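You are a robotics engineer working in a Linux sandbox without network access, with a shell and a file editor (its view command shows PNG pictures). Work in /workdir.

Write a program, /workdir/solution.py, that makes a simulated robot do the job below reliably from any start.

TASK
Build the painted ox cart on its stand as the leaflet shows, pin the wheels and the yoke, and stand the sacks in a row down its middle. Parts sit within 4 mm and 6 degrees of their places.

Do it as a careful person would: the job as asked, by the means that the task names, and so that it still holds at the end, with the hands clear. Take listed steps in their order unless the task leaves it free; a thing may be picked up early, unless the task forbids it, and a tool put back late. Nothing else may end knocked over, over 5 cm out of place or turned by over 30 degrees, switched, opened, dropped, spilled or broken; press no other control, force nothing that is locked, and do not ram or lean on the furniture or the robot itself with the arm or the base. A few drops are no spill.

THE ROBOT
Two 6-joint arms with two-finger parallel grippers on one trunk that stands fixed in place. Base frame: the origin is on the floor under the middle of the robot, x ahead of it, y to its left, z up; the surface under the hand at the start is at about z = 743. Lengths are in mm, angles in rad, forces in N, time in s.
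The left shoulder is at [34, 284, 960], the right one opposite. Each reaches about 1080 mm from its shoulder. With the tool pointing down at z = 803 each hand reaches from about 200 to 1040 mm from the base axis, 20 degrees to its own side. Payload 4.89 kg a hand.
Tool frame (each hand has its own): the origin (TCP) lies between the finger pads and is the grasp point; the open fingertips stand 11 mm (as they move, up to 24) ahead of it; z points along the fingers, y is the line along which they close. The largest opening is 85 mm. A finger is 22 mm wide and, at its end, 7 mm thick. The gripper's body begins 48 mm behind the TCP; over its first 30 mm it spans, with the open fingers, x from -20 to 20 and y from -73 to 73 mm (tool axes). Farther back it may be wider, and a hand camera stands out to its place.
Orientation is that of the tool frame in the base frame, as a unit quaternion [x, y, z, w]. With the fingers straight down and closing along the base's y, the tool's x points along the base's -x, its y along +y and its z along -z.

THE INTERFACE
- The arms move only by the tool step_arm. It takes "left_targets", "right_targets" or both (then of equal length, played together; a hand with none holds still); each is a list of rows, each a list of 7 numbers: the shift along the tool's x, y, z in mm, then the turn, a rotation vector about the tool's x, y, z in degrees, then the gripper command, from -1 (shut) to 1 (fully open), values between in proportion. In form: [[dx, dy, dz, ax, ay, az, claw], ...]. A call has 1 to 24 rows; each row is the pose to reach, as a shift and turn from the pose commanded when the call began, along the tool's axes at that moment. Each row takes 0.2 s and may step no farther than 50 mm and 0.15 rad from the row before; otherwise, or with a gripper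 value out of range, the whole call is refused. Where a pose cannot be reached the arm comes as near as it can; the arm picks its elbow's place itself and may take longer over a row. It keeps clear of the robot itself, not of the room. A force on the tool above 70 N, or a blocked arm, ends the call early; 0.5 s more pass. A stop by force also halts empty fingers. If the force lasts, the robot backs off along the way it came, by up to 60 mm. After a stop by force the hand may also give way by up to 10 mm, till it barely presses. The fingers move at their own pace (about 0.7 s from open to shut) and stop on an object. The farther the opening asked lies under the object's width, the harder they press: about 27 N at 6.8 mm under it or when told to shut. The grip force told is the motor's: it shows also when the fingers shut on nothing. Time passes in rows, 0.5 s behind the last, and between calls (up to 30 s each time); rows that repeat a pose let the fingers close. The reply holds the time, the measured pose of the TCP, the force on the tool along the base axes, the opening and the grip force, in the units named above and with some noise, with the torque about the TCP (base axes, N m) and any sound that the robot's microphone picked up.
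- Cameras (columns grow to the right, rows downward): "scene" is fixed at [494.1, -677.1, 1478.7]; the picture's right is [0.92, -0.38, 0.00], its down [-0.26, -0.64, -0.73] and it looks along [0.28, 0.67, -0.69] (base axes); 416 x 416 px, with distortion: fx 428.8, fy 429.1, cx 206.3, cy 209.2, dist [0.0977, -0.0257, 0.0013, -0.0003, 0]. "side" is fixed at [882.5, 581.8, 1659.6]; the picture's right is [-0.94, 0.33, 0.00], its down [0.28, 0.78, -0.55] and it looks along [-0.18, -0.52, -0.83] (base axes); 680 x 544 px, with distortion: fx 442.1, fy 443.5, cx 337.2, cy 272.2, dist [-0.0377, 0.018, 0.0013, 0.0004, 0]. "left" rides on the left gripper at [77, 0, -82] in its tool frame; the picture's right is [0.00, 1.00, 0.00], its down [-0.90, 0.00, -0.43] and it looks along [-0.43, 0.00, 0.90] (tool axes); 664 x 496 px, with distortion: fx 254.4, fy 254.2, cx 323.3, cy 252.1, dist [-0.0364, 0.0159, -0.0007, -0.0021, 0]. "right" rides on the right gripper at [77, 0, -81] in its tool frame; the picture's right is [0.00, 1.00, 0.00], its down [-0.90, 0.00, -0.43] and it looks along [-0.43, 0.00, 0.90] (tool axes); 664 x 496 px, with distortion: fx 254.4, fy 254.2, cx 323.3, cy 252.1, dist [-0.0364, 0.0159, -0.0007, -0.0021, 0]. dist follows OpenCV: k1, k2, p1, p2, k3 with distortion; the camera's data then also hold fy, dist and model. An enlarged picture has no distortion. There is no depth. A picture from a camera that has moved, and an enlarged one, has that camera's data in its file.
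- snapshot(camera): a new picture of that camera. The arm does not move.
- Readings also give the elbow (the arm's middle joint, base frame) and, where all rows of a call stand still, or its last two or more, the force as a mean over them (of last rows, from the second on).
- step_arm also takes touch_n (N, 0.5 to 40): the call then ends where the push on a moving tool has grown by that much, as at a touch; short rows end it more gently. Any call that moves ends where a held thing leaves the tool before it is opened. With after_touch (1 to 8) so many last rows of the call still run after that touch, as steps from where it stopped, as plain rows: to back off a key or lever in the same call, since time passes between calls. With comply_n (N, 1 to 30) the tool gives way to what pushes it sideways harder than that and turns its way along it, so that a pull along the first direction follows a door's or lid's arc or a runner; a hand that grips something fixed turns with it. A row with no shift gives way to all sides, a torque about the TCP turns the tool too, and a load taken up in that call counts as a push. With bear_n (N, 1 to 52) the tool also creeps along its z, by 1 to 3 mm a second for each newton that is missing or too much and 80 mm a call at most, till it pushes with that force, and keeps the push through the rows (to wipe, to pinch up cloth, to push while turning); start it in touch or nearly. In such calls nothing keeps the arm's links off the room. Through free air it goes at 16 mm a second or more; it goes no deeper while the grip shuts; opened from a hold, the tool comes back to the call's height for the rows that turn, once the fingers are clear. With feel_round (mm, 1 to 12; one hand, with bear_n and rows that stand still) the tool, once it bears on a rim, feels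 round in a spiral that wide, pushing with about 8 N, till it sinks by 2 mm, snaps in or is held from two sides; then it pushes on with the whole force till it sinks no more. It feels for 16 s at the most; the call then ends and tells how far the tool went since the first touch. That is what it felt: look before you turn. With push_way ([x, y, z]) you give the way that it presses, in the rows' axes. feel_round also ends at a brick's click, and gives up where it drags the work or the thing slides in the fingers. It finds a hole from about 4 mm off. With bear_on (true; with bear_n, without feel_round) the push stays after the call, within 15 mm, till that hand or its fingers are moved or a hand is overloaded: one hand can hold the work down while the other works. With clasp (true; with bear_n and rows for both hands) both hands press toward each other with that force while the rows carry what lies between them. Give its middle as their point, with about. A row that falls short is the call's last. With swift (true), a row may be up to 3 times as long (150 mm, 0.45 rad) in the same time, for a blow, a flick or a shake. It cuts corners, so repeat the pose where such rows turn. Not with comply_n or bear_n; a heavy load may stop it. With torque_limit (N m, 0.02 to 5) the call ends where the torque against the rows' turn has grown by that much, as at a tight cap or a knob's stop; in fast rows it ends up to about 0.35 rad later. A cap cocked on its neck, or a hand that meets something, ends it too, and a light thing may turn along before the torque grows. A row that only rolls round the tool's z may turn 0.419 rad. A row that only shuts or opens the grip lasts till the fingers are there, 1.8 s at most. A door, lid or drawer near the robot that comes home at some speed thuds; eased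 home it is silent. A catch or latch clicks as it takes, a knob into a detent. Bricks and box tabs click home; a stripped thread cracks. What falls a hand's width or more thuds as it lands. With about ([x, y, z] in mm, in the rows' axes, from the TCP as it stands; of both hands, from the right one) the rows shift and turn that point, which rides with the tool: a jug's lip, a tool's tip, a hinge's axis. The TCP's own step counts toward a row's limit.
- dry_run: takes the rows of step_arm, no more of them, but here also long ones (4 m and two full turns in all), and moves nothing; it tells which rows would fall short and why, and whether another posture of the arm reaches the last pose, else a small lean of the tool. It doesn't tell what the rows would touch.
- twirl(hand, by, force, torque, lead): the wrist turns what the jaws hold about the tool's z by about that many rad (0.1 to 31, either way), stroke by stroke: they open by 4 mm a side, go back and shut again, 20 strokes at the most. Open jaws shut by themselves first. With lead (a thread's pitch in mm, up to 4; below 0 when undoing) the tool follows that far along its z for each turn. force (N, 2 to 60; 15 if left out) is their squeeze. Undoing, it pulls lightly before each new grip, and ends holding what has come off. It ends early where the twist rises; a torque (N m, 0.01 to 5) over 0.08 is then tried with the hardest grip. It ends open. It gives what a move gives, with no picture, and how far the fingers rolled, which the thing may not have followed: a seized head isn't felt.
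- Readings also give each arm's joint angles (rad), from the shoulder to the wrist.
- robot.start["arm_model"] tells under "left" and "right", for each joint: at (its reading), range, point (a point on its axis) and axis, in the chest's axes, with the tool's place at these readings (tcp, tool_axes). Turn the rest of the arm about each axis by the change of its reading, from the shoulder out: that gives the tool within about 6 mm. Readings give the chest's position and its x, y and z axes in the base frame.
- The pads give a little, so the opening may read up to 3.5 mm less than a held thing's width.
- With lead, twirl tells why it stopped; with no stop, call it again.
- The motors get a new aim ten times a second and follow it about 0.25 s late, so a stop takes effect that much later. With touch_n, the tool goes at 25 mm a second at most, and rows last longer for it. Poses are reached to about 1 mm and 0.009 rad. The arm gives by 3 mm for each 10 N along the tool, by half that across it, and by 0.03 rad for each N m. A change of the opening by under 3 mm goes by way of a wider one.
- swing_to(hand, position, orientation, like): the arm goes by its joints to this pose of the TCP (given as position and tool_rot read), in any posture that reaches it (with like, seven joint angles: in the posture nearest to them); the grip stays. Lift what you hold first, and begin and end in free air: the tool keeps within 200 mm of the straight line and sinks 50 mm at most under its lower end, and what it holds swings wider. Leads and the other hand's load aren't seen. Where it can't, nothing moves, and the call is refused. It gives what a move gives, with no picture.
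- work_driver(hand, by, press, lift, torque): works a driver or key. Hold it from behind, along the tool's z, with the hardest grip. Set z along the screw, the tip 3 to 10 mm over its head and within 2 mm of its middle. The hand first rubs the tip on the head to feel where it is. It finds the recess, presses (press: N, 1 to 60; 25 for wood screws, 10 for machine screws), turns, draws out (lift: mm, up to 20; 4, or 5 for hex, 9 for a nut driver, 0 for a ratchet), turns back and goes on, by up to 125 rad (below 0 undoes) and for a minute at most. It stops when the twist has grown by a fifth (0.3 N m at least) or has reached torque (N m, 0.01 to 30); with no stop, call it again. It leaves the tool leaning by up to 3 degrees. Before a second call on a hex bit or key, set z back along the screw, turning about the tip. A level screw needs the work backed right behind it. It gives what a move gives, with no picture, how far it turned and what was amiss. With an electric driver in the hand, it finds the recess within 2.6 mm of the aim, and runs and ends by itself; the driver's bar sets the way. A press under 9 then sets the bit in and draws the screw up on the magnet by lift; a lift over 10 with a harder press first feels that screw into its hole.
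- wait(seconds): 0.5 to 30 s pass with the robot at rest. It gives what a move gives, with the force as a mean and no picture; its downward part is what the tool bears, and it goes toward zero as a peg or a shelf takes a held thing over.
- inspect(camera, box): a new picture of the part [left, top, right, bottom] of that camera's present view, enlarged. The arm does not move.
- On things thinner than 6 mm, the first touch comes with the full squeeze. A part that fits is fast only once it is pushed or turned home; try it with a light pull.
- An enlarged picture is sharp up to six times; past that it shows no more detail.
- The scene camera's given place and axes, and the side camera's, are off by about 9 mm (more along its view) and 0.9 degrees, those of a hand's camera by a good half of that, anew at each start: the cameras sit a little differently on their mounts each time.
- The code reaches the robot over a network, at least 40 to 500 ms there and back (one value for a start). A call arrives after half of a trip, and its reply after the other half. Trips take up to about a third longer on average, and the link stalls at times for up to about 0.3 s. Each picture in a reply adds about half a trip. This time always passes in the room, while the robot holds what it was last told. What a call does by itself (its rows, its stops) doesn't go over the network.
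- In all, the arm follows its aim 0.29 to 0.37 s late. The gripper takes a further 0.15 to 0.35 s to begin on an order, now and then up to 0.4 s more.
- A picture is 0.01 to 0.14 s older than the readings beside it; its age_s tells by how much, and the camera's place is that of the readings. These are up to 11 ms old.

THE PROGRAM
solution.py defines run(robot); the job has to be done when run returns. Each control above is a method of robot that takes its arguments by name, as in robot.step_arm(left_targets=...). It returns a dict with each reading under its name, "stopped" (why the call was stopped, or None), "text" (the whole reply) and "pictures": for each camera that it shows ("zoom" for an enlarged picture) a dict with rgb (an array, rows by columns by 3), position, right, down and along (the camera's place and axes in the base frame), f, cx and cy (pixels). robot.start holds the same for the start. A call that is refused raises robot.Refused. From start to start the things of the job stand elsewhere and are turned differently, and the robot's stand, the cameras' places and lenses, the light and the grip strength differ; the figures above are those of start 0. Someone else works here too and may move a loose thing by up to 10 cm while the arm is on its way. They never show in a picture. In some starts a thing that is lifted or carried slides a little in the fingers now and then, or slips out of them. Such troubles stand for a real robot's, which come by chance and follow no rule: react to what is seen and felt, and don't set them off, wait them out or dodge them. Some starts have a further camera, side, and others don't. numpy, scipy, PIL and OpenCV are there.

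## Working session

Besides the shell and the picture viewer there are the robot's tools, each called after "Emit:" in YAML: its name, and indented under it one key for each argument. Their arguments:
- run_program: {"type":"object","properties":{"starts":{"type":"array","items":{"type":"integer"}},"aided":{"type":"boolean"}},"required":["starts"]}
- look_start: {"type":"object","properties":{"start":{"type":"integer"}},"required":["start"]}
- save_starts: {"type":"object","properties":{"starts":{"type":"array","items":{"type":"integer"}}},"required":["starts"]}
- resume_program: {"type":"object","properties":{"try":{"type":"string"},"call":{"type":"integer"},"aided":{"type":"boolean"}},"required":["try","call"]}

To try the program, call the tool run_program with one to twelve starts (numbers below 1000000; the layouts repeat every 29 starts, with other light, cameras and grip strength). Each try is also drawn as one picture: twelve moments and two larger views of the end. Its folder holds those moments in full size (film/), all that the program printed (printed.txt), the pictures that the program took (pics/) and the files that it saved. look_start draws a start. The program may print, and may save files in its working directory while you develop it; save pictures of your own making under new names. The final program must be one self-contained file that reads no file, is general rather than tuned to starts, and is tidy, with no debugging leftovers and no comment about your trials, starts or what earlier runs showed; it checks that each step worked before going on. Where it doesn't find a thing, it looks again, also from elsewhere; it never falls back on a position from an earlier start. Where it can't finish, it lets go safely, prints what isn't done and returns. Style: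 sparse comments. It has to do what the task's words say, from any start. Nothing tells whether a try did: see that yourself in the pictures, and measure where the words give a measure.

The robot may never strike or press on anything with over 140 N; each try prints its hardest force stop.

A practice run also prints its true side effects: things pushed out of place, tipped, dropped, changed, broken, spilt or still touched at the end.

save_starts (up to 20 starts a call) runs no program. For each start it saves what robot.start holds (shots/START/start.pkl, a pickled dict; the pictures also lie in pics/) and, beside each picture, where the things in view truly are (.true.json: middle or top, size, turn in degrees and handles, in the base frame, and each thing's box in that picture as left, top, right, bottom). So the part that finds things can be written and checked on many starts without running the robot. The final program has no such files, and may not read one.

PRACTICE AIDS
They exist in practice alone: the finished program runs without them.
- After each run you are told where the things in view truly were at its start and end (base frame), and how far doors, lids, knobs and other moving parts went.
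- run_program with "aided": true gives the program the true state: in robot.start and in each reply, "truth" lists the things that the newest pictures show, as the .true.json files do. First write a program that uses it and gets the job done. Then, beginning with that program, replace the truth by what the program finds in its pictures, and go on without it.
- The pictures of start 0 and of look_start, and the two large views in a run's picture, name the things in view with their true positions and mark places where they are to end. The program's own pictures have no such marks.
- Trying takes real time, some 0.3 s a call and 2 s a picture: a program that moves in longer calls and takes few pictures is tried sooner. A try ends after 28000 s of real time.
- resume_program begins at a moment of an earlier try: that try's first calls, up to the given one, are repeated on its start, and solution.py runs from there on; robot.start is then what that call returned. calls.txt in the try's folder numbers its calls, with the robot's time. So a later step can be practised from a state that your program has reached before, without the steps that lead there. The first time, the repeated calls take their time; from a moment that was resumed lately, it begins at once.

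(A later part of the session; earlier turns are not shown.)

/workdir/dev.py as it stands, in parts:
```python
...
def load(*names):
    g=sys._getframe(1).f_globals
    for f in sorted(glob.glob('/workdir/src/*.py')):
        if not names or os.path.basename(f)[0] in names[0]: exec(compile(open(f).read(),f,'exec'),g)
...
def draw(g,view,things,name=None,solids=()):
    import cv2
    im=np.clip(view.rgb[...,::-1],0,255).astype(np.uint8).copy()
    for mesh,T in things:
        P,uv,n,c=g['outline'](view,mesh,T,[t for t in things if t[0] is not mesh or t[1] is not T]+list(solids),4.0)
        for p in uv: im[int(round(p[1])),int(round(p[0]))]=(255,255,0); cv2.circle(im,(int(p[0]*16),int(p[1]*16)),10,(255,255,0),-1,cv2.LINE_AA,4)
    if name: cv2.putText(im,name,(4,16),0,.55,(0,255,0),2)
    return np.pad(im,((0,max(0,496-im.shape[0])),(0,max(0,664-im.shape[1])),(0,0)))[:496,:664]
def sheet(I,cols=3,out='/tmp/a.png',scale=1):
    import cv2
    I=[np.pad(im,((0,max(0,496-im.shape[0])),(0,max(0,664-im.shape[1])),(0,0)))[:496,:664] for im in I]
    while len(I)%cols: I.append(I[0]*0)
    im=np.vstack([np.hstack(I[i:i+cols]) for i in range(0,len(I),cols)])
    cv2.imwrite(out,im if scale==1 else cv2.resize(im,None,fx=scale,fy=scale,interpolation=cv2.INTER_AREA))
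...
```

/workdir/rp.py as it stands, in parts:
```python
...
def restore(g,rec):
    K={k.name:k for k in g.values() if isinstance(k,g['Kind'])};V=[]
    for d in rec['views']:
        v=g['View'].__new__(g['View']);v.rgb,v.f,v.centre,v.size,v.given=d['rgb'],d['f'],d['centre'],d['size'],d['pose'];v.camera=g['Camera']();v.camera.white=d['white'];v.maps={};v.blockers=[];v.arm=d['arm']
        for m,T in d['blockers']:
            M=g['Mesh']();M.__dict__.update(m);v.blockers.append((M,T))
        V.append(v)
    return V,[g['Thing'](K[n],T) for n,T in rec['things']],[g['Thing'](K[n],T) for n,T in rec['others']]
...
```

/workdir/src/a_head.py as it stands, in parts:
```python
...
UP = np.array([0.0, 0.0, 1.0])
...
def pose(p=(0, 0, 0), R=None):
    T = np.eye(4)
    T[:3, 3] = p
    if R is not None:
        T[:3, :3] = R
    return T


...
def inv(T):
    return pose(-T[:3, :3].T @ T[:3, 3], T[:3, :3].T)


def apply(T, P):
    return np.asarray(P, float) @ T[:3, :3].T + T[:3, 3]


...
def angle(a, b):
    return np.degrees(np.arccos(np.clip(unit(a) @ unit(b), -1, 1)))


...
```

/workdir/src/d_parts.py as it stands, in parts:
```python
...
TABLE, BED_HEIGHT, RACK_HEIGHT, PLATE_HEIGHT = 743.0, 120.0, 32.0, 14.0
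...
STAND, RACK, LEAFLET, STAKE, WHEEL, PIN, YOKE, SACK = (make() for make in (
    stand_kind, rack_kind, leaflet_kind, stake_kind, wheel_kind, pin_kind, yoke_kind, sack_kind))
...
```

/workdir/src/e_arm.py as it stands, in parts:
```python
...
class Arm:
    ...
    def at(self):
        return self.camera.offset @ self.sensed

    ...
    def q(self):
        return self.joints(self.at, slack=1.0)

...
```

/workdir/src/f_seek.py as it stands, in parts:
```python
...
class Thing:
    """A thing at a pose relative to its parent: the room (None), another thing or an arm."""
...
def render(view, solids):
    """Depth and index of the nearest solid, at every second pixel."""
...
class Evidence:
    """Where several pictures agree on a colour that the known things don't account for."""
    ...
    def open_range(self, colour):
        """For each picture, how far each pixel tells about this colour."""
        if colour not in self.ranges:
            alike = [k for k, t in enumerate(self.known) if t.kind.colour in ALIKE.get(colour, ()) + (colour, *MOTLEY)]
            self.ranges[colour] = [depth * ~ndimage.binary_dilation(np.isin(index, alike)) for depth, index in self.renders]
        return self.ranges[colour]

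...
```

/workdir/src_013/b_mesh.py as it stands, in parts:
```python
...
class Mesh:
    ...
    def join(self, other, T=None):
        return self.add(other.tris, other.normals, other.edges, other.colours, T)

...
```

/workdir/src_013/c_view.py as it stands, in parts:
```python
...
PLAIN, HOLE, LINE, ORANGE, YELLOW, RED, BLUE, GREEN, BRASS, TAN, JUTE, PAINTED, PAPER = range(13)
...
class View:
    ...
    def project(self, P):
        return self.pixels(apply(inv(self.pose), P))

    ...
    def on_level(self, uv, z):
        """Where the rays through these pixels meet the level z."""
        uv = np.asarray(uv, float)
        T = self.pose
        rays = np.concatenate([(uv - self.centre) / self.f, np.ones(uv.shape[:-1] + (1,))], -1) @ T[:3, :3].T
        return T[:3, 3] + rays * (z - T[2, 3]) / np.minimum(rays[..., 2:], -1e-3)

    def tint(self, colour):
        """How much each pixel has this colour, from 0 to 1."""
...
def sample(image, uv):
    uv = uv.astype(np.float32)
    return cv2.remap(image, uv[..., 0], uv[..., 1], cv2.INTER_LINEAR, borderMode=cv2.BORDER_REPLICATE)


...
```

View /tmp/a.png

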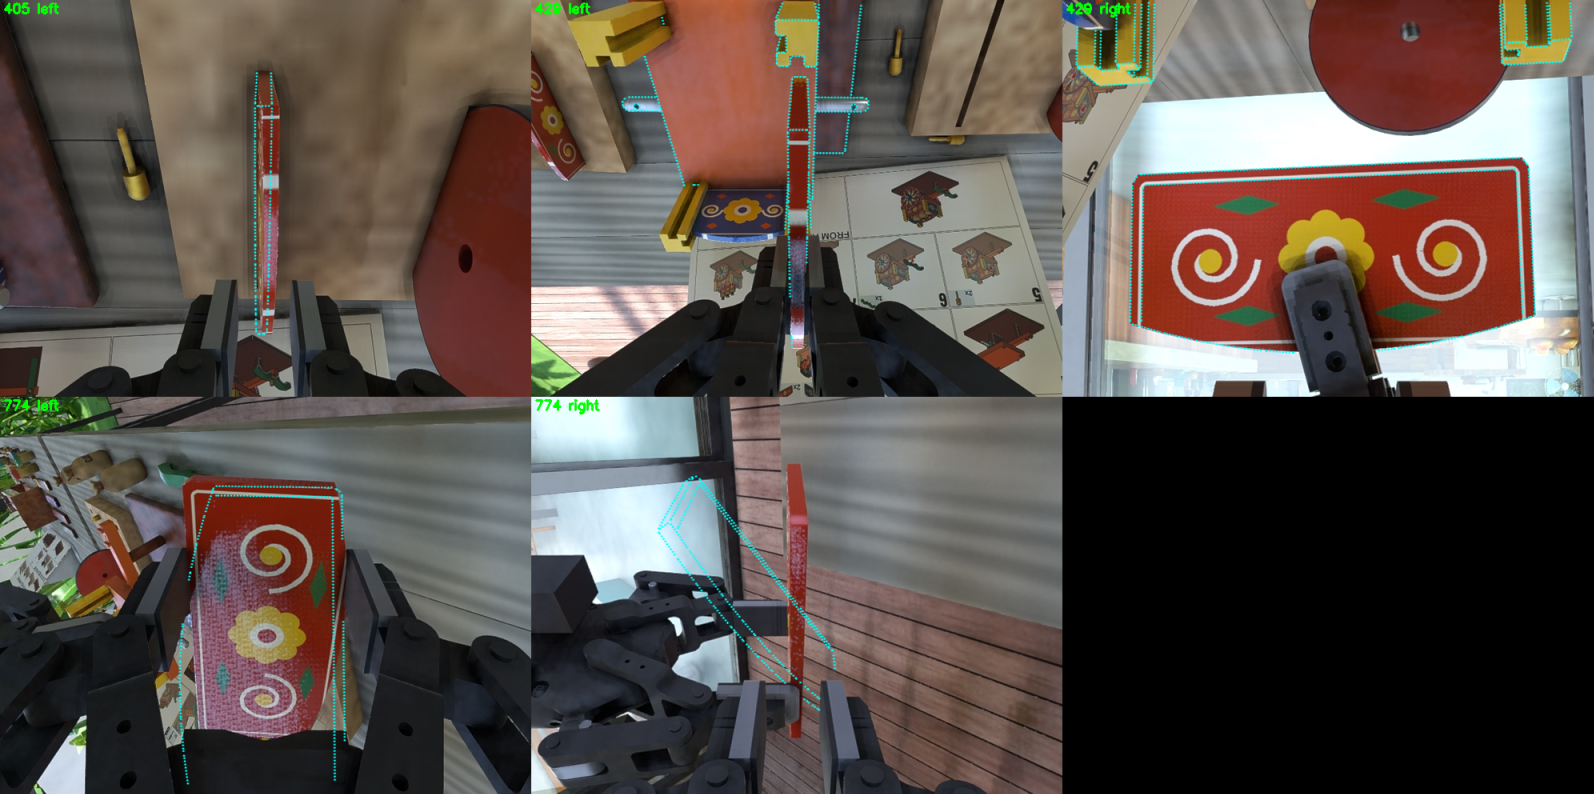

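```bash
cd /workdir && cp /tmp/fits.pkl fits_side.pkl && cat > /tmp/rect.py <<'E'
from dev import *; load(); from rp import restore,show
g=globals();out=pickle.load(open('fits_side.pkl','rb'))
V,th,ot=restore(g,out[429]);v=V[1];T=th[0].at
def rectify(v,T,x0,x1,z0,z1,y,s=10):
    X,Z=np.meshgrid(np.arange(x0,x1,1/s),np.arange(z1,z0,-1/s));P=np.stack([X,np.full_like(X,y),Z],-1)
    return sample(v.rgb,v.project(apply(T,P)))
y=2.95*np.sign(apply(inv(T),v.pose[:3,3])[1])
im=rectify(v,T,-70,70,-5,65,y);cv2.imwrite('/tmp/a.png',im[...,::-1])
G=im[...,1]
for z in (15,25,35,42): 
    r=G[int((65-z)*10)];a=r[60:160];b=r[1240:1340];print(z,-70+(60+ndimage.gaussian_filter1d(a,3).argmax())/10,-70+(1240+ndimage.gaussian_filter1d(b,3).argmax())/10)
for x in(-50,-20,20,50):
    r=G[:,int((x+70)*10)];print(x,65-(570+ndimage.gaussian_filter1d(r[570:635],3).argmax())/10)
E
./py /tmp/rect.py
```

```text
15 -61.1 61.5
25 -61.1 61.400000000000006
35 -61.1 61.5
42 -61.1 61.400000000000006
-50 3.1000000000000014
-20 3.1000000000000014
20 3.1000000000000014
50 3.1000000000000014[ WARN:0@0.482] global loadsave.cpp:1063 imwrite_ Unsupported depth image for selected encoder is fallbacked to CV_8U.
```

View /tmp/a.png

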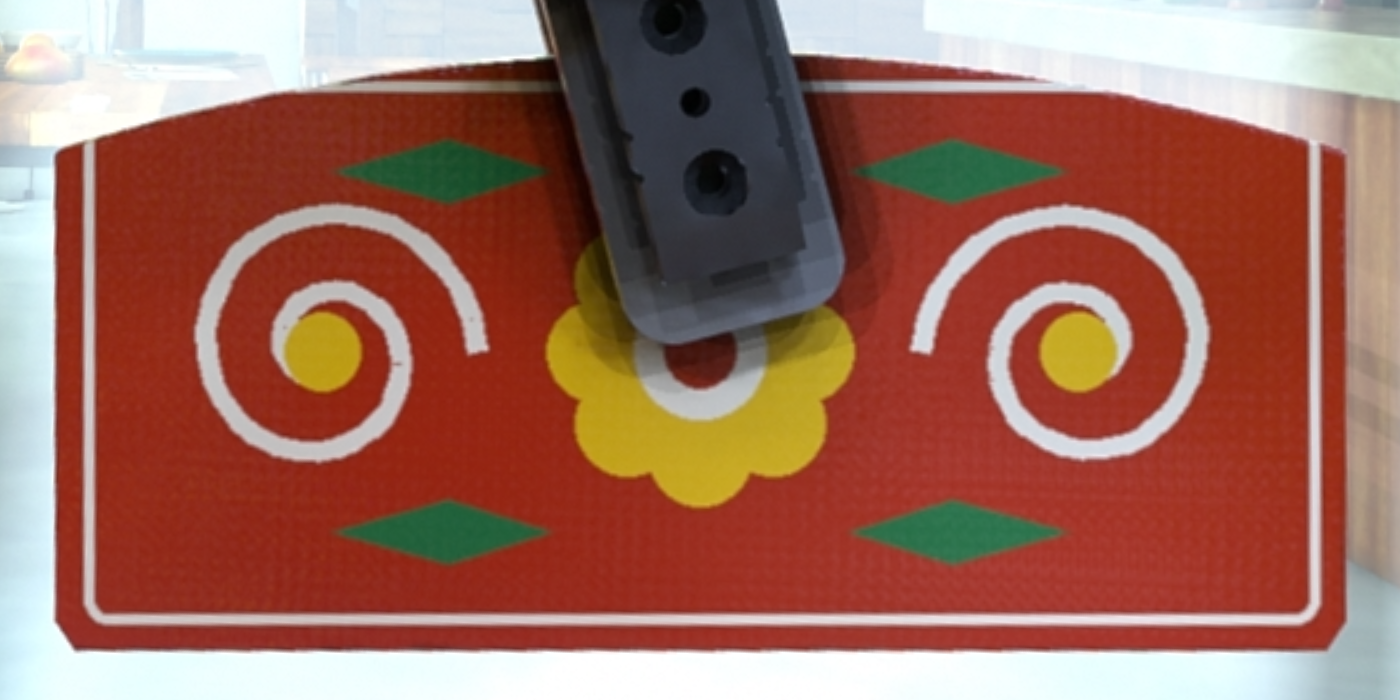

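```bash
cd /workdir && cat > sl.py <<'E'
"""list the saved searches"""
from dev import *; load()
K={k.name:k for k in list(globals().values()) if isinstance(k,Kind)}
rows=[]
for f in sorted(glob.glob('runs/014_*/search_*.pkl')):
    D=pickle.load(open(f,'rb'));k=K[D['kind']]
    known=[apply(T,k.mesh.middle) for n,T,h in D['things'] if n==k.name]
    tr={tuple(np.round(t['centre'])):t for t in D['truth']}.values()
    tr=[t for t in tr if all(np.linalg.norm(c-t['centre'])>7 for c in known) and np.all(t['centre']>D['low']-10) and np.all(t['centre']<D['high']+10)]
    rows.append(dict(f=f,kind=k.name,close=D['guess'] is not None,nv=len(D['views']),tr=tr,found=D['found']))
pickle.dump(rows,open('search_index.pkl','wb'))
import collections
S=collections.OrderedDict()
for r in rows:
    k=K[r['kind']]
    for t in r['tr'][-1:] or [None]:
        key=(r['f'].split('/')[1][9:],r['kind'],t and tuple(np.round(np.array(t['centre'])/4).astype(int)*4),t and round(t['tilt']/5)*5)
        if t is None: res='F' if r['found'] else '.'
        elif not r['found']: res='-'
        else:
            e=min((np.linalg.norm(apply(T,k.mesh.middle)-t['centre']),abs(angle(T[:3,2],UP)-t['tilt'])) for T in r['found']);res='+' if e[0]<3 else 'x'
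        S.setdefault(key,[]).append((r['f'][-8:-4],('c' if r['close'] else 'w')+res))
for key,v in S.items(): print(*key[:2],key[2] and [int(a) for a in key[2]],key[3],v[0][0],' '.join(a[1] for a in v[:14]),len(v))
E
./py sl.py; ./py -c "
import pickle;print(pickle.load(open('search_index.pkl','rb'))[0]['tr'])"
```

```text
2 stake [800, -280, 816] 30 0065 c+ c+ 2
2 stake [944, -112, 752] 90 0112 w+ c+ c+ 3
2 stake [668, 176, 752] 90 0167 w+ c+ c+ 3
2 side [972, -68, 792] 155 0344 wx c- c- wx c- c- wx c+ c+ 9
2 side None None 0384 c. c. 2
2 side [972, -72, 792] 145 0462 cx c+ 2
2 side [848, -400, 744] 90 0485 w+ c+ 2
2 side [776, -440, 744] 90 0502 c+ 1
2 wheel [860, -256, 788] 0 0579 w+ c+ 2
2 wheel [868, 288, 788] 0 0630 wx c+ c+ 3
2 wheel None None 0635 c. c. 2
2 pin [792, 480, 748] 90 0719 c+ 1
2 yoke [592, 72, 756] 120 0765 wx c+ c+ 3
2 yoke [648, -500, 756] 0 0829 c+ 1
2 pin [568, 96, 748] 90 0862 c+ c+ 2
2 pin [592, 232, 748] 90 0888 w+ c+ 2
2 sack [868, 8, 904] 0 0940 w+ c+ c+ c+ c+ 5
2 sack None None 1067 wF cF cF cF cF cF cF cF cF cF cF cF cF cF 68
20 stake [788, -344, 784] 90 0077 w+ c+ 2
20 stake [732, 256, 816] 0 0121 w+ c+ 2
20 stake [804, -368, 784] 90 0164 cx c+ 2
20 stake [592, 316, 752] 90 0189 w+ c+ c+ 3
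20 stake [592, 320, 752] 90 0221 c+ 1
20 gate [772, -136, 756] 80 0306 wx c+ 2
20 wheel [848, 160, 784] 15 0418 wx c- cx c- c- wx cx c- wx c- c- wx c- c- 86
20 wheel None None 0458 c. c. c. c. cF c. c. c. c. c. c. c. c. c. 26
20 wheel [596, 320, 756] 0 0542 c+ 1
20 wheel [808, 252, 788] 0 1303 w+ c+ 2
20 pin [784, -80, 764] 90 1358 wx wx wx wx wx wx wx c+ c+ w+ c+ w+ c+ w+ 15
20 pin None None 1363 c. c. c. c. c. c. c. c. c. c. c. c. c. c. 28
20 pin [592, 380, 748] 90 1472 c+ 1
20 pin [596, -460, 748] 90 1522 c+ 1
20 yoke [1008, 56, 760] 125 1567 wx c+ c+ 3
20 pin [788, -476, 748] 90 1849 c+ c+ 2
20 sack None None 1938 wF c. cF c. c. wF c. c. wF cF cF cF cF cF 23
21 stake [928, 184, 752] 90 0061 c+ 1
21 stake [864, -112, 768] 110 0104 wx c+ c+ 3
21 stake [836, -480, 752] 90 0152 c+ 1
21 stake [852, -420, 752] 90 0204 w+ c+ c+ c+ 4
21 stake [952, 148, 752] 90 0257 c+ c+ 2
21 gate [768, -252, 800] 10 0321 w+ c+ 2
21 side [840, 48, 928] 40 0397 wx c- c- wx c- c- wx c- c- 9
21 side None None 0402 c. c. c. c. c. c. c. c. c. c. c. c. c. c. 52
21 side [832, 8, 888] 90 0518 w- w- wx w- w- wx w- wx wx w- w- wx w- w- 39
21 wheel [884, 208, 788] 0 1348 wx c+ c+ 3
21 wheel None None 1352 c. c. 2
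21 wheel [884, 212, 788] 0 1379 wx cx c- wx c+ c+ 6
21 wheel [872, -252, 788] 0 1468 w+ cx c+ 3
21 pin None None 1518 c. cF c. cF 4
21 pin [936, 172, 748] 90 1540 w+ c+ 2
21 pin [920, 196, 748] 90 1591 w+ c+ c+ c+ c+ c+ c+ c+ c+ c+ c+ c+ c+ c+ 15
21 yoke [632, 168, 752] 90 1674 w+ c+ 2
21 pin [668, -40, 764] 90 1739 w+ c+ 2
21 pin [924, 188, 748] 90 1804 c+ c+ 2
21 pin [776, 480, 748] 90 1829 c+ 1
21 sack [576, -64, 784] 0 1881 w+ c+ 2
21 sack [596, 220, 784] 0 2072 c+ c+ 2
21 sack None None 2260 cF cF cF cF cF cF cF cF cF cF cF cF cF cF 15
21 sack [596, -420, 784] 0 4312 c+ 1
3 stake [796, -172, 752] 90 0126 w+ c+ c+ 3
3 stake [764, -172, 752] 90 0157 c+ c+ 2
3 stake [744, -168, 752] 90 0174 c+ 1
3 stake [724, -168, 752] 90 0187 c+ 1
3 gate [908, -40, 760] 90 0232 wx c+ c+ c+ c+ c+ c+ c+ c+ c+ c+ c+ c+ c+ 16
3 side [868, -168, 756] 65 0473 wx c+ c+ 3
3 side [788, -168, 756] 70 0503 cx c+ 2
3 side [768, -168, 756] 70 0519 c+ 1
3 side [744, -168, 756] 70 0530 c+ 1
3 side [764, -168, 756] 70 0543 c+ 1
3 side [740, -168, 756] 70 0556 c+ 1
3 side [760, -172, 756] 70 0568 c+ 1
3 side [736, -172, 756] 70 0581 c+ 1
3 side [712, -160, 760] 65 0596 c+ 1
3 side [660, -172, 752] 70 0609 c- c- wx c- c- wx cx cx 8
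3 side [680, -172, 752] 70 0672 c+ c+ 2
3 side [704, -160, 756] 65 0686 c+ c+ 2
3 side [680, -160, 756] 65 0699 c+ 1
3 side [728, -160, 756] 65 0714 c+ 1
3 side [680, -156, 760] 60 0737 c+ c+ 2
3 side [660, -144, 760] 90 0755 c+ c+ 2
3 side [800, -320, 776] 90 0893 wx cx cx 3
3 wheel [864, -304, 792] 5 0944 wx cx c- wx cx cx cx c- wx cx cx c- cx c+ 18
3 wheel None None 0956 c. c. 2
3 pin [548, 300, 748] 90 1126 c+ 1
3 pin [728, 144, 780] 90 1176 w+ c+ 2
3 yoke [608, 96, 752] 90 1228 w+ c+ 2
[{'name': 'grooved stake', 'centre': [798.0, -280.0, 815.0], 'size': [20.0, 20.0, 87.0], 'yaw': 89.0, 'tilt': 31, 'foot_top_z': [772.0, 857.0]}]
```

```bash
cd /workdir && cat > sd.py <<'E'
"""saved searches: restore and draw. sd.py start call"""
from dev import *
def case(g,start,n,run='014'):
    D=pickle.load(open(f'runs/{run}_start{start}/search_{int(n):04d}.pkl','rb'));K={k.name:k for k in g.values() if isinstance(k,g['Kind'])};V=[]
    import cv2
    for d in D['views']:
        v=g['View'].__new__(g['View']);v.rgb,v.f,v.centre,v.size,v.given=cv2.imdecode(d['rgb'],1).astype(np.float32),d['f'],d['centre'],d['size'],d['pose'];v.camera=g['Camera']();v.camera.white=d['white'];v.maps={};v.blockers=[];v.arm=d['arm']
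        for m,T in d['blockers']:
            M=g['Mesh']();M.__dict__.update(m);v.blockers.append((M,T))
        V.append(v)
    C=g['Cell'].__new__(g['Cell']);C.things=[g['Thing'](K[n],T) for n,T,h in D['things']];C.stand=C.things[0];C.arms=[]
    C.seats=[g['Thing'](K[n],T,C.stand) for n,T in D['seats']];kind=K[D['kind']]
    known=[t.at[:3,:3]@kind.mesh.middle+t.at[:3,3] for t in C.things if t.kind is kind]
    D['tr']=[t for t in {tuple(np.round(np.array(t['centre'])/3)):t for t in D['truth']}.values() if all(np.linalg.norm(c-t['centre'])>7 for c in known) and np.all(t['centre']>D['low']-10) and np.all(t['centre']<D['high']+10)]
    D['args']=(kind,V,D['low'],D['high'],D['count'],D['least'],D['guess'] is not None and g['Thing'](kind,D['guess']) or None)
    return C,kind,V,D
if __name__=='__main__':
    load();g=globals();I=[]
    for a in sys.argv[1:]:
        s,n=a.split(':');C,k,V,D=case(g,s,n);print(a,D['tr'],[(apply(T,k.mesh.middle),T[:3,2]) for T in D['found']])
        I+=[draw(g,v,[(k.mesh,T) for T in D['found'][:1]],a,[(t.kind.mesh,t.at) for t in C.things]) for v in V[:3]]
    sheet(I,3,scale=.8)
E
ls runs/014_start20/search_04[1-3]* runs/014_start3/search_09[4-6]* runs/014_start21/search_0[34]* | tr '\n' ' '; ./py sd.py 20:418 3:944 21:397
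```

```text
runs/014_start20/search_0418.pkl runs/014_start20/search_0422.pkl runs/014_start20/search_0424.pkl runs/014_start20/search_0435.pkl runs/014_start20/search_0437.pkl runs/014_start21/search_0321.pkl runs/014_start21/search_0325.pkl runs/014_start21/search_0397.pkl runs/014_start21/search_0402.pkl runs/014_start21/search_0405.pkl runs/014_start21/search_0411.pkl runs/014_start21/search_0413.pkl runs/014_start21/search_0433.pkl runs/014_start21/search_0438.pkl runs/014_start21/search_0440.pkl runs/014_start21/search_0461.pkl runs/014_start21/search_0466.pkl runs/014_start21/search_0469.pkl runs/014_start21/search_0474.pkl runs/014_start21/search_0476.pkl runs/014_start3/search_0944.pkl runs/014_start3/search_0949.pkl runs/014_start3/search_0952.pkl runs/014_start3/search_0956.pkl runs/014_start3/search_0959.pkl 20:418 [{'name': 'painted wheel', 'centre': [891.0, 320.0, 816.0], 'size': [130.0, 130.0, 24.0], 'yaw': -2.0, 'tilt': 90, 'foot_top_z': [750.0, 882.0]}, {'name': 'painted wheel', 'centre': [849.0, 158.0, 785.0], 'size': [130.0, 130.0, 24.0], 'yaw': -95.0, 'tilt': 13, 'foot_top_z': [758.0, 811.0]}] [(array([846.05, 146.98, 777.91]), array([-0.45, -0.89,  0.04]))]
3:944 [{'name': 'painted wheel', 'centre': [858.0, -370.0, 816.0], 'size': [130.0, 130.0, 24.0], 'yaw': 174.0, 'tilt': 90, 'foot_top_z': [750.0, 882.0]}, {'name': 'painted wheel', 'centre': [866.0, -302.0, 793.0], 'size': [130.0, 130.0, 24.0], 'yaw': -96.0, 'tilt': 5, 'foot_top_z': [773.0, 812.0]}] [(array([ 866.65, -297.95,  787.02]), array([0., 0., 1.])), (array([1047.63, -494.43,  980.25]), array([-0.02, -0.66,  0.75]))]
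21:397 [{'name': 'cart side', 'centre': [842.0, 46.0, 927.0], 'size': [129.0, 6.0, 60.0], 'yaw': -2.0, 'tilt': 41, 'foot_top_z': [862.0, 992.0]}] [(array([926.06, -56.29, 966.11]), array([ 0.58,  0.13, -0.81])), (array([835.44,  31.25, 893.  ]), array([-0., -0.,  1.]))]
```

View /tmp/a.png

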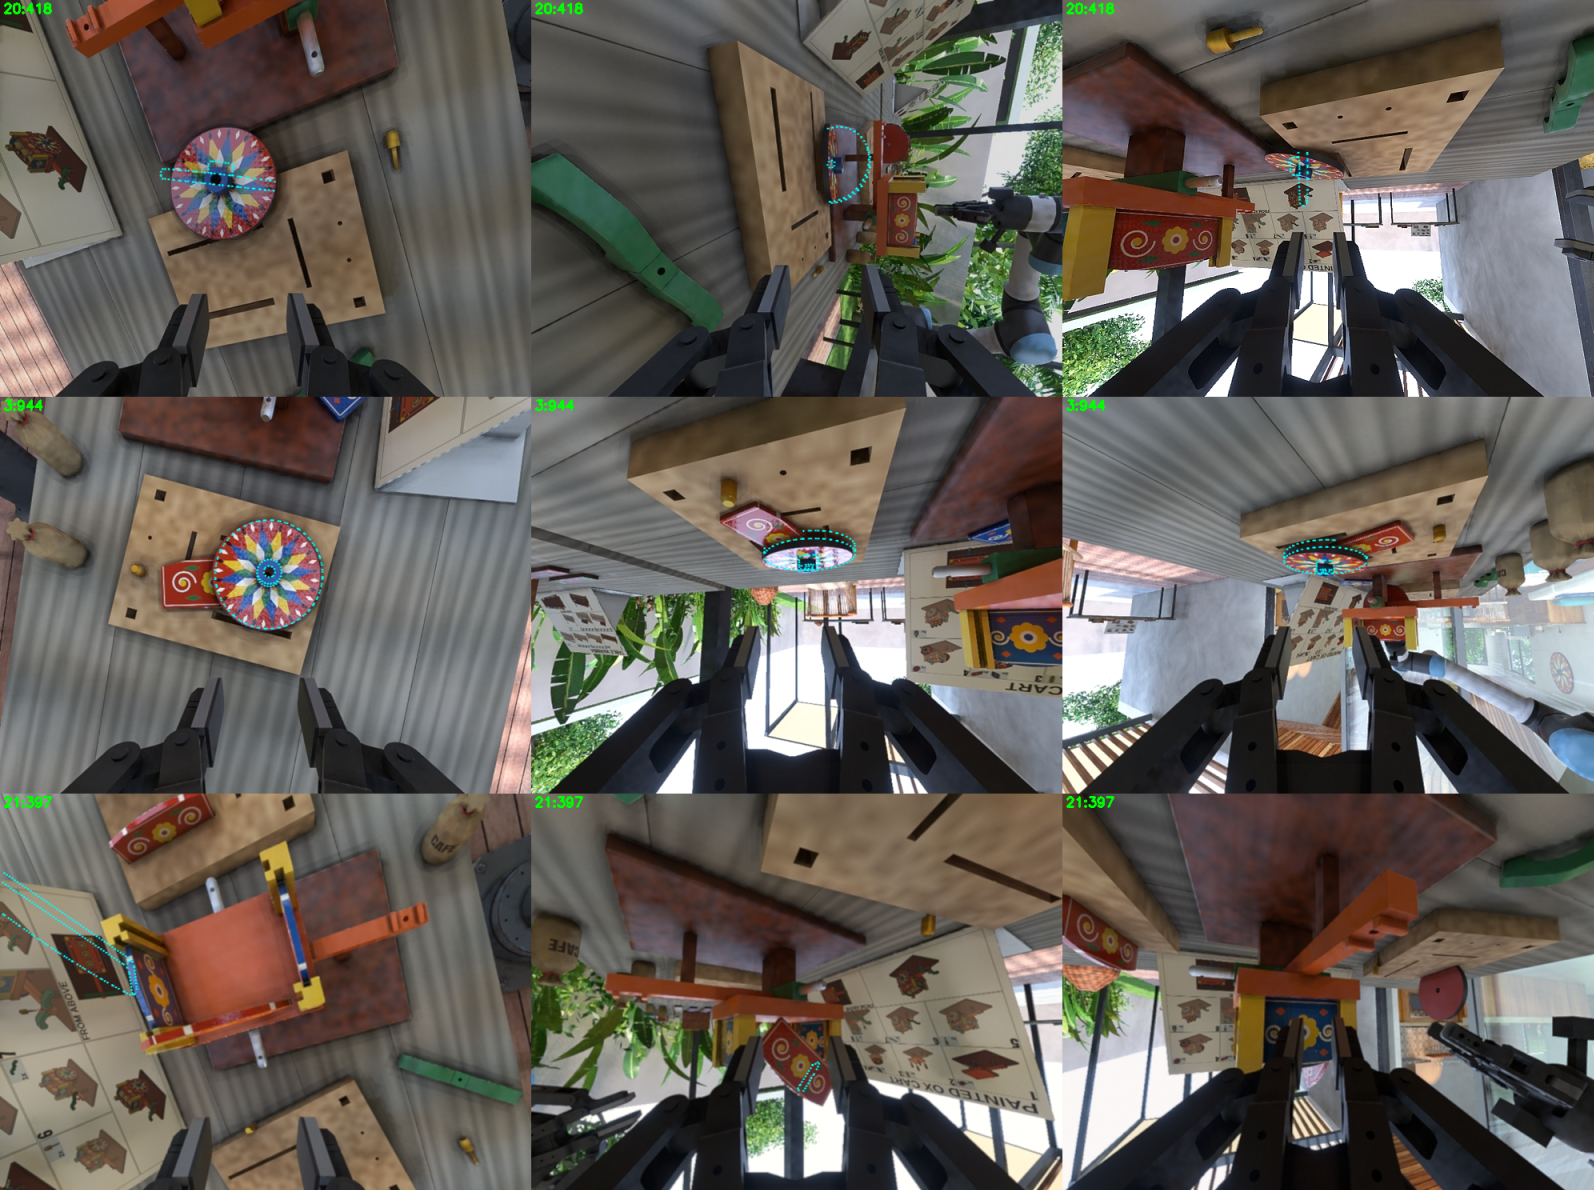

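```bash
cd /workdir && pip list 2>/dev/null | head -30; cat > /tmp/e1.py <<'E'
from dev import *; load(); from sd import case
g=globals();I=[]
for a in sys.argv[1:]:
    s,n=a.split(':');C,k,V,D=case(g,s,n);E=Evidence(V,C.things)
    I+=[draw(g,v,[(k.mesh,T) for T in D['found'][:1]],a,[(t.kind.mesh,t.at) for t in C.things]) for v in V[:3]]
    for v,far in zip(V[:3],E.open_range(k.colour)):
        m=(v.tint(k.colour)*255).astype(np.uint8);im=np.dstack([m,m,m]);im[...,0]=np.maximum(m,120*(cv2.resize(far,m.shape[::-1],interpolation=0)==0));I.append(im)
sheet(I,3,scale=.6)
E
./py /tmp/e1.py 20:424 21:405
```

```text
(no output)
```

View /tmp/a.png

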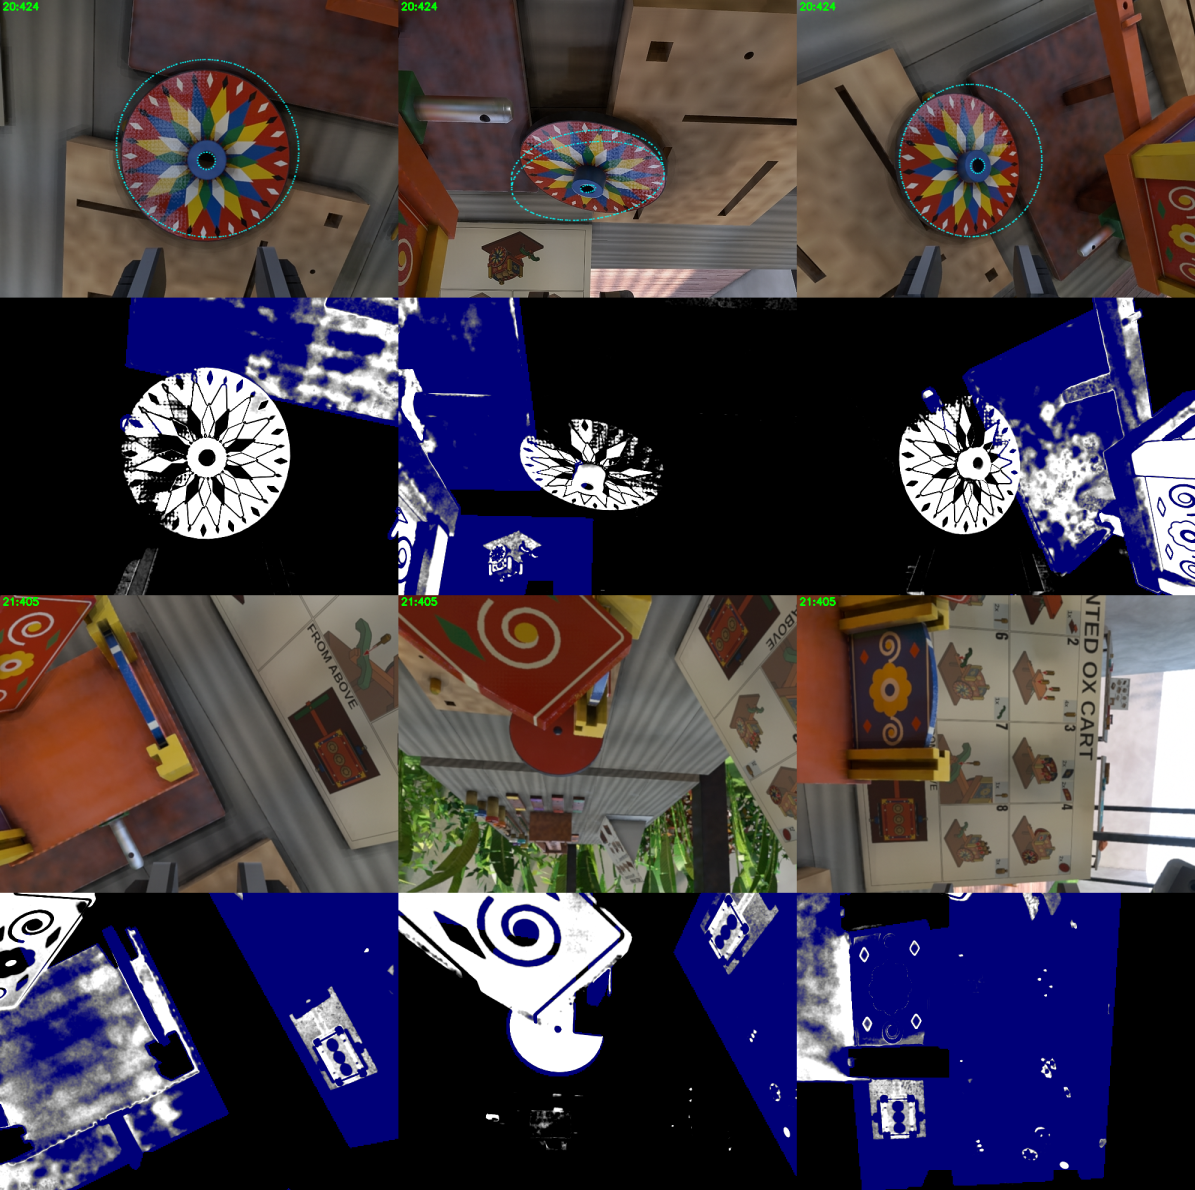

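```bash
cd /workdir && cat > /tmp/cs.py <<'E'
from dev import *; load(); from sd import case
g=globals();rows=pickle.load(open('search_index.pkl','rb'));ch=np.random.default_rng(0)
S={}
for s in (2,3,20,21):
    R=[r for r in rows if f'start{s}/' in r['f']]
    R=[R[i] for i in np.unique(np.linspace(0,len(R)-1,40).astype(int))]+[r for r in R[:25] if r['close']]
    for r in R:
        C,k,V,D=case(g,s,r['f'][-8:-4])
        th=C.things+([Thing(k,D['found'][0])] if D['found'] and r['close'] and D['tr'] and min(np.linalg.norm(apply(D['found'][0],k.mesh.middle)-t['centre']) for t in D['tr'])<3 else [])
        for v in V[:3]:
            depth,idx=render(v,[(t.kind.mesh,t.at) for t in th]+v.blockers);rgb=(cv2.GaussianBlur(v.rgb,(0,0),.8)/v.camera.white)[::2,::2]
            uv=np.stack(np.meshgrid(np.arange(idx.shape[1]),np.arange(idx.shape[0])),-1)*2;P=v.on_level(uv,TABLE)
            tab=(P[...,0]>500)&(P[...,0]<1100)&(abs(P[...,1])<620)
            for i in np.unique(idx):
                if i>=len(th): continue
                m=ndimage.binary_erosion(idx==i,iterations=1)
                parts=[('table',m&tab),('beyond',m&~tab)] if i<0 else [(th[i].kind.name,m)]
                if i>=0 and th[i].kind is WHEEL and apply(inv(th[i].at),v.pose[:3,3])[2]<0: parts=[('back',m)]
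                if i>=0 and th[i].kind is STAND:
                    ray=np.concatenate([(uv-v.centre)/v.f,np.ones(idx.shape+(1,))],-1)*depth[...,None];z=apply(v.pose,ray)[...,2]
                    parts=[('plate',m&(z<760)),('bed',m&(z>838))]
                for n,m in parts:
                    if m.sum()>20: S.setdefault((n,s),[]).append(ch.permutation(rgb[m])[:600])
S={k:np.concatenate(v) for k,v in S.items()};pickle.dump(S,open('colours.pkl','wb'))
names=sorted({k[0] for k in S});I=[]
for s in (2,3,20,21):
    row=[]
    for n in names:
        c=S.get((n,s),np.zeros((1,3)));q=(c+3)/(c.sum(1,keepdims=True)+9)
        H=np.histogram2d(q[:,1],q[:,0],bins=(55,80),range=((.05,.6),(.05,.85)))[0];H=(H/H.max())**.3*255
        im=cv2.applyColorMap(cv2.resize(H[::-1].astype(np.uint8),None,fx=3,fy=3,interpolation=0),cv2.COLORMAP_INFERNO);cv2.putText(im,f'{n} {s}',(120,14),0,.45,(0,255,0),1)
        for x in np.arange(.1,.85,.1): im[:,int((x-.05)*300)]|=50
        for y in np.arange(.1,.6,.1): im[int((.6-y)*300)]|=50
        row.append(im)
    I.append(np.vstack([np.hstack(row[:7]),np.hstack(row[7:])]) if len(row)==14 else np.hstack(row))
print(names);cv2.imwrite('/tmp/a.png',np.vstack(I))
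E
time ./py /tmp/cs.py
```

```text
['back', 'bed', 'beyond', 'gate', 'leaflet', 'pin', 'plate', 'rack', 'sack', 'side', 'stake', 'table', 'wheel', 'yoke']
real	0m21.489s
user	0m20.609s
sys	0m0.685s
```

View /tmp/a.png

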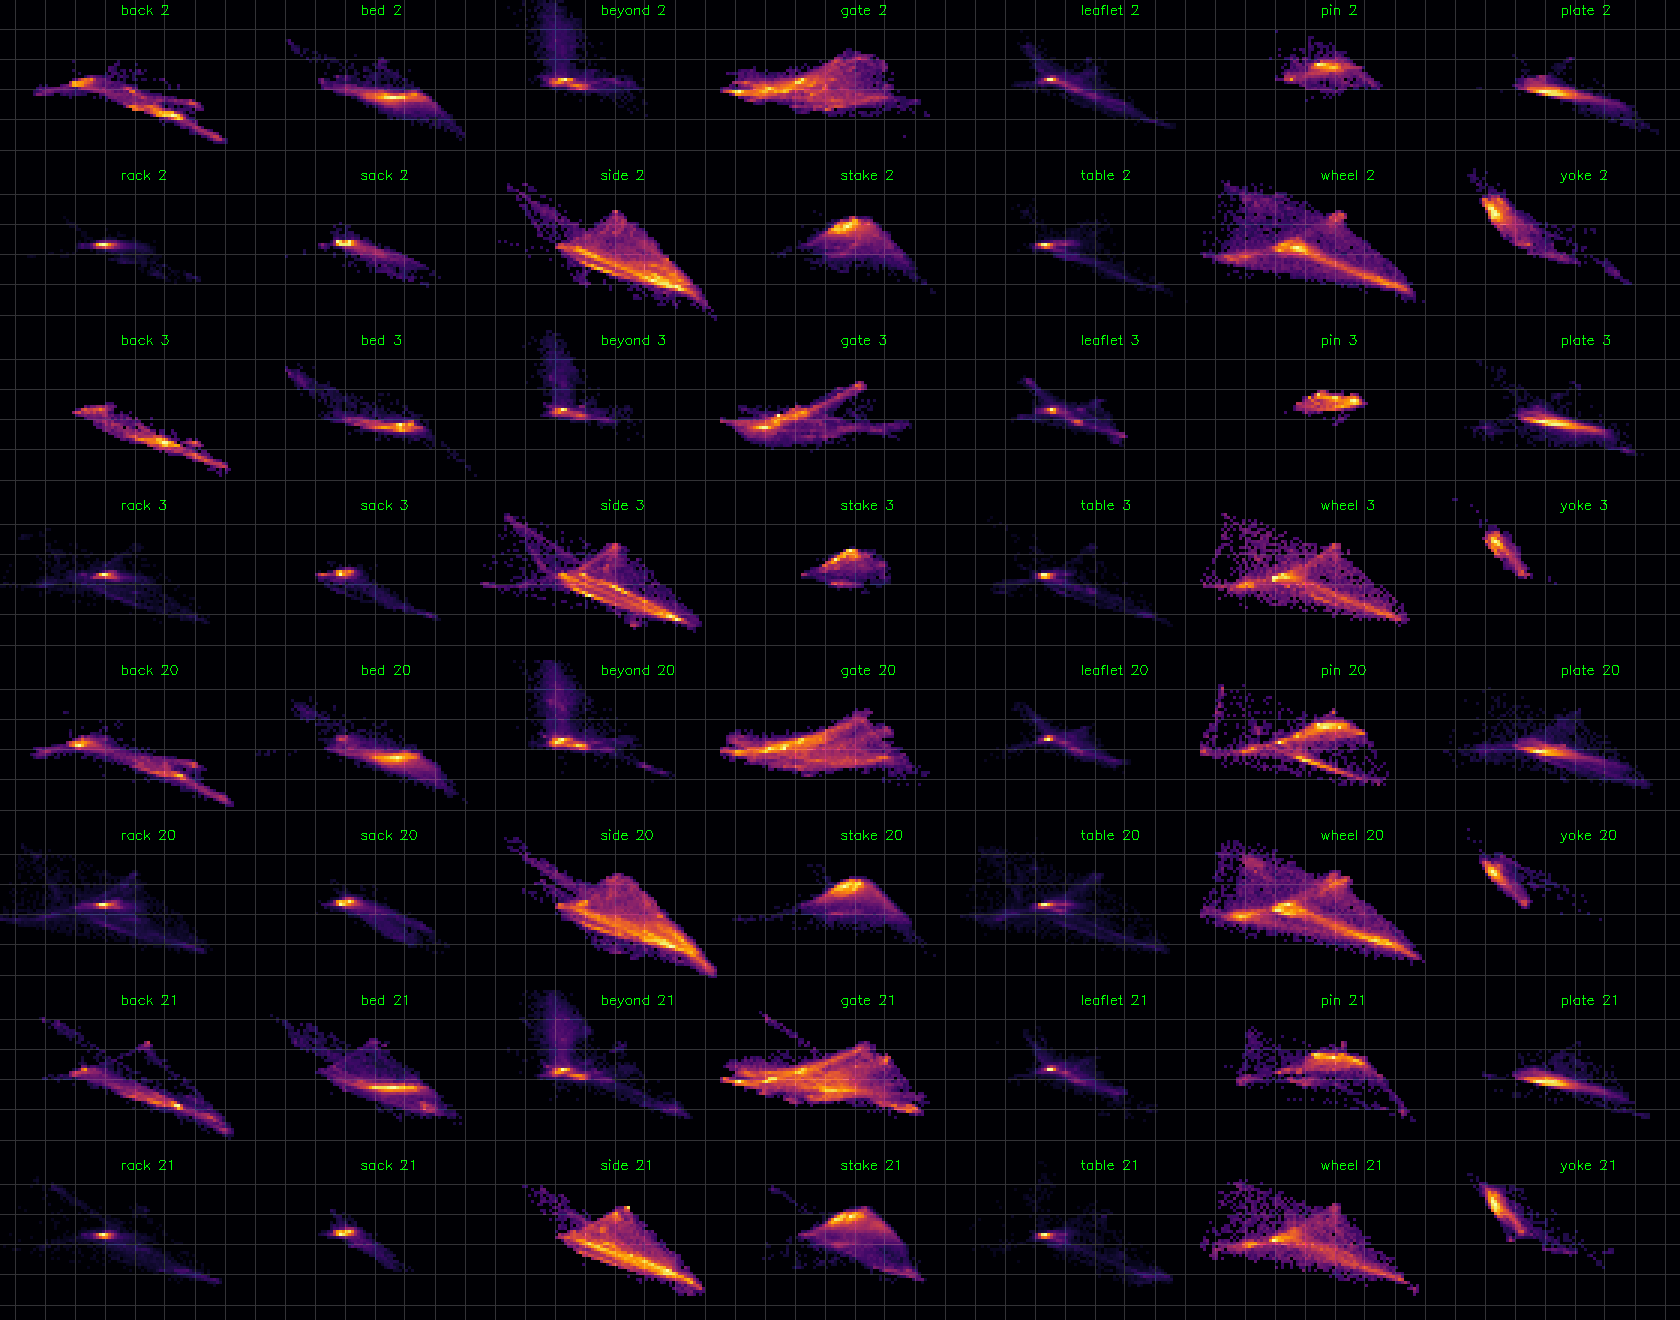

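```bash
cd /workdir && cat > /tmp/cf.py <<'E'
from dev import *; from scipy.optimize import minimize
S=pickle.load(open('colours.pkl','rb'));N=50
H={}
for (n,s),c in S.items():
    q=(c+3)/(c.sum(1,keepdims=True)+9);h=np.histogram2d(q[:,0],q[:,1],bins=100,range=((0,1),(0,1)))[0];H[n]=H.get(n,0)+h/h.sum()/4
G=np.stack(np.meshgrid(*[(np.arange(100)+.5)/100]*2,indexing='ij'),-1)[5:90,5:65];H={k:v[5:90,5:65] for k,v in H.items()}
P=dict(GREY=(.33,.335,.37,.335,.01),PAPER=(.34,.34,.37,.345,.01),TAN=(.38,.34,.43,.34,.01),JUTE=(.38,.35,.43,.35,.01),ORANGE=(.48,.29,.64,.27,.015),MAROON=(.40,.31,.58,.26,.015),RED=(.42,.29,.74,.16,.02),YELLOW=(.43,.38,.52,.42,.02),BRASS=(.42,.37,.58,.38,.02),GREEN=(.3,.38,.22,.49,.015),BLUE=(.32,.32,.12,.29,.015))
M=dict(table=['GREY'],leaflet=['PAPER','MAROON','RED','GREEN'],rack=['TAN'],sack=['JUTE','RED'],bed=['ORANGE'],plate=['MAROON'],side=['RED','GREY','YELLOW','GREEN','ORANGE'],back=['RED','GREY'],stake=['YELLOW'],pin=['BRASS'],yoke=['GREEN'],gate=['BLUE','GREY','YELLOW','ORANGE'],wheel=['RED','GREY','BLUE','YELLOW','GREEN'],beyond=['GREY','TAN','GREEN','MAROON'])
def streak(p):
    t=np.linspace(0,1,24)[:,None];c=np.array(p[:2])*(1-t)+np.array(p[2:4])*t;d=((G[...,None,:]-c)**2).sum(-1)/p[4]**2
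    h=((1+d/4)**-3).sum(-1);return h/h.sum()
U=np.full(G.shape[:2],1/3000)
for it in range(6):
    D={k:streak(p) for k,p in P.items()};R={k:0 for k in P};W={}
    for n,ps in M.items():
        w=np.ones(len(ps)+1)/(len(ps)+1);A=np.array([D[p] for p in ps]+[U])
        for _ in range(30): r=w[:,None,None]*A;r=r/r.sum(0)*H[n];w=r.sum((1,2));w/=w.sum()
        W[n]=dict(zip(ps+['any'],np.round(w,2).tolist()))
        for p,rr in zip(ps,r): R[p]=R[p]+rr*(1 if p==ps[0] and n!='beyond' else .3)
    for k in P: P[k]=minimize(lambda p:-(R[k]*np.log(streak(p))).sum(),P[k],method='Nelder-Mead',options=dict(maxfev=150,xatol=1e-3)).x
for k in P: print(k,np.round(P[k]*100,1))
for n in W: print(n,W[n])
E
time ./py /tmp/cf.py
```

```text
GREY [31.5 33.2 35.3 33.2  0.5]
PAPER [33.7 33.7 36.6 33.2  0.4]
TAN [37.7 33.4 42.4 33.1  0.4]
JUTE [37.2 33.9 42.8 34.1  0.5]
ORANGE [46.3 27.9 64.4 27.2  0.9]
MAROON [34.7 30.5 51.4 27.8  0.8]
RED [35.9 31.9 74.7 17.5  1.6]
YELLOW [42.4 37.7 52.5 39.9  1.8]
BRASS [41.3 37.4 57.4 36.3  1.4]
GREEN [31.3 35.9 20.9 46.8  1.2]
BLUE [42.8 31.4 11.3 29.   2. ]
table {'GREY': 0.94, 'any': 0.06}
leaflet {'PAPER': 0.76, 'MAROON': 0.12, 'RED': 0.11, 'GREEN': 0.01, 'any': 0.0}
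rack {'TAN': 0.94, 'any': 0.06}
sack {'JUTE': 0.91, 'RED': 0.09, 'any': 0.0}
bed {'ORANGE': 0.94, 'any': 0.06}
plate {'MAROON': 0.97, 'any': 0.03}
side {'RED': 0.83, 'GREY': 0.02, 'YELLOW': 0.07, 'GREEN': 0.0, 'ORANGE': 0.05, 'any': 0.02}
back {'RED': 0.81, 'GREY': 0.16, 'any': 0.03}
stake {'YELLOW': 0.96, 'any': 0.04}
pin {'BRASS': 0.84, 'any': 0.16}
yoke {'GREEN': 0.99, 'any': 0.01}
gate {'BLUE': 0.75, 'GREY': 0.04, 'YELLOW': 0.07, 'ORANGE': 0.09, 'any': 0.04}
wheel {'RED': 0.45, 'GREY': 0.09, 'BLUE': 0.33, 'YELLOW': 0.09, 'GREEN': 0.02, 'any': 0.03}
beyond {'GREY': 0.66, 'TAN': 0.02, 'GREEN': 0.01, 'MAROON': 0.22, 'any': 0.09}
real	0m21.689s
user	0m18.168s
sys	0m3.478s
```

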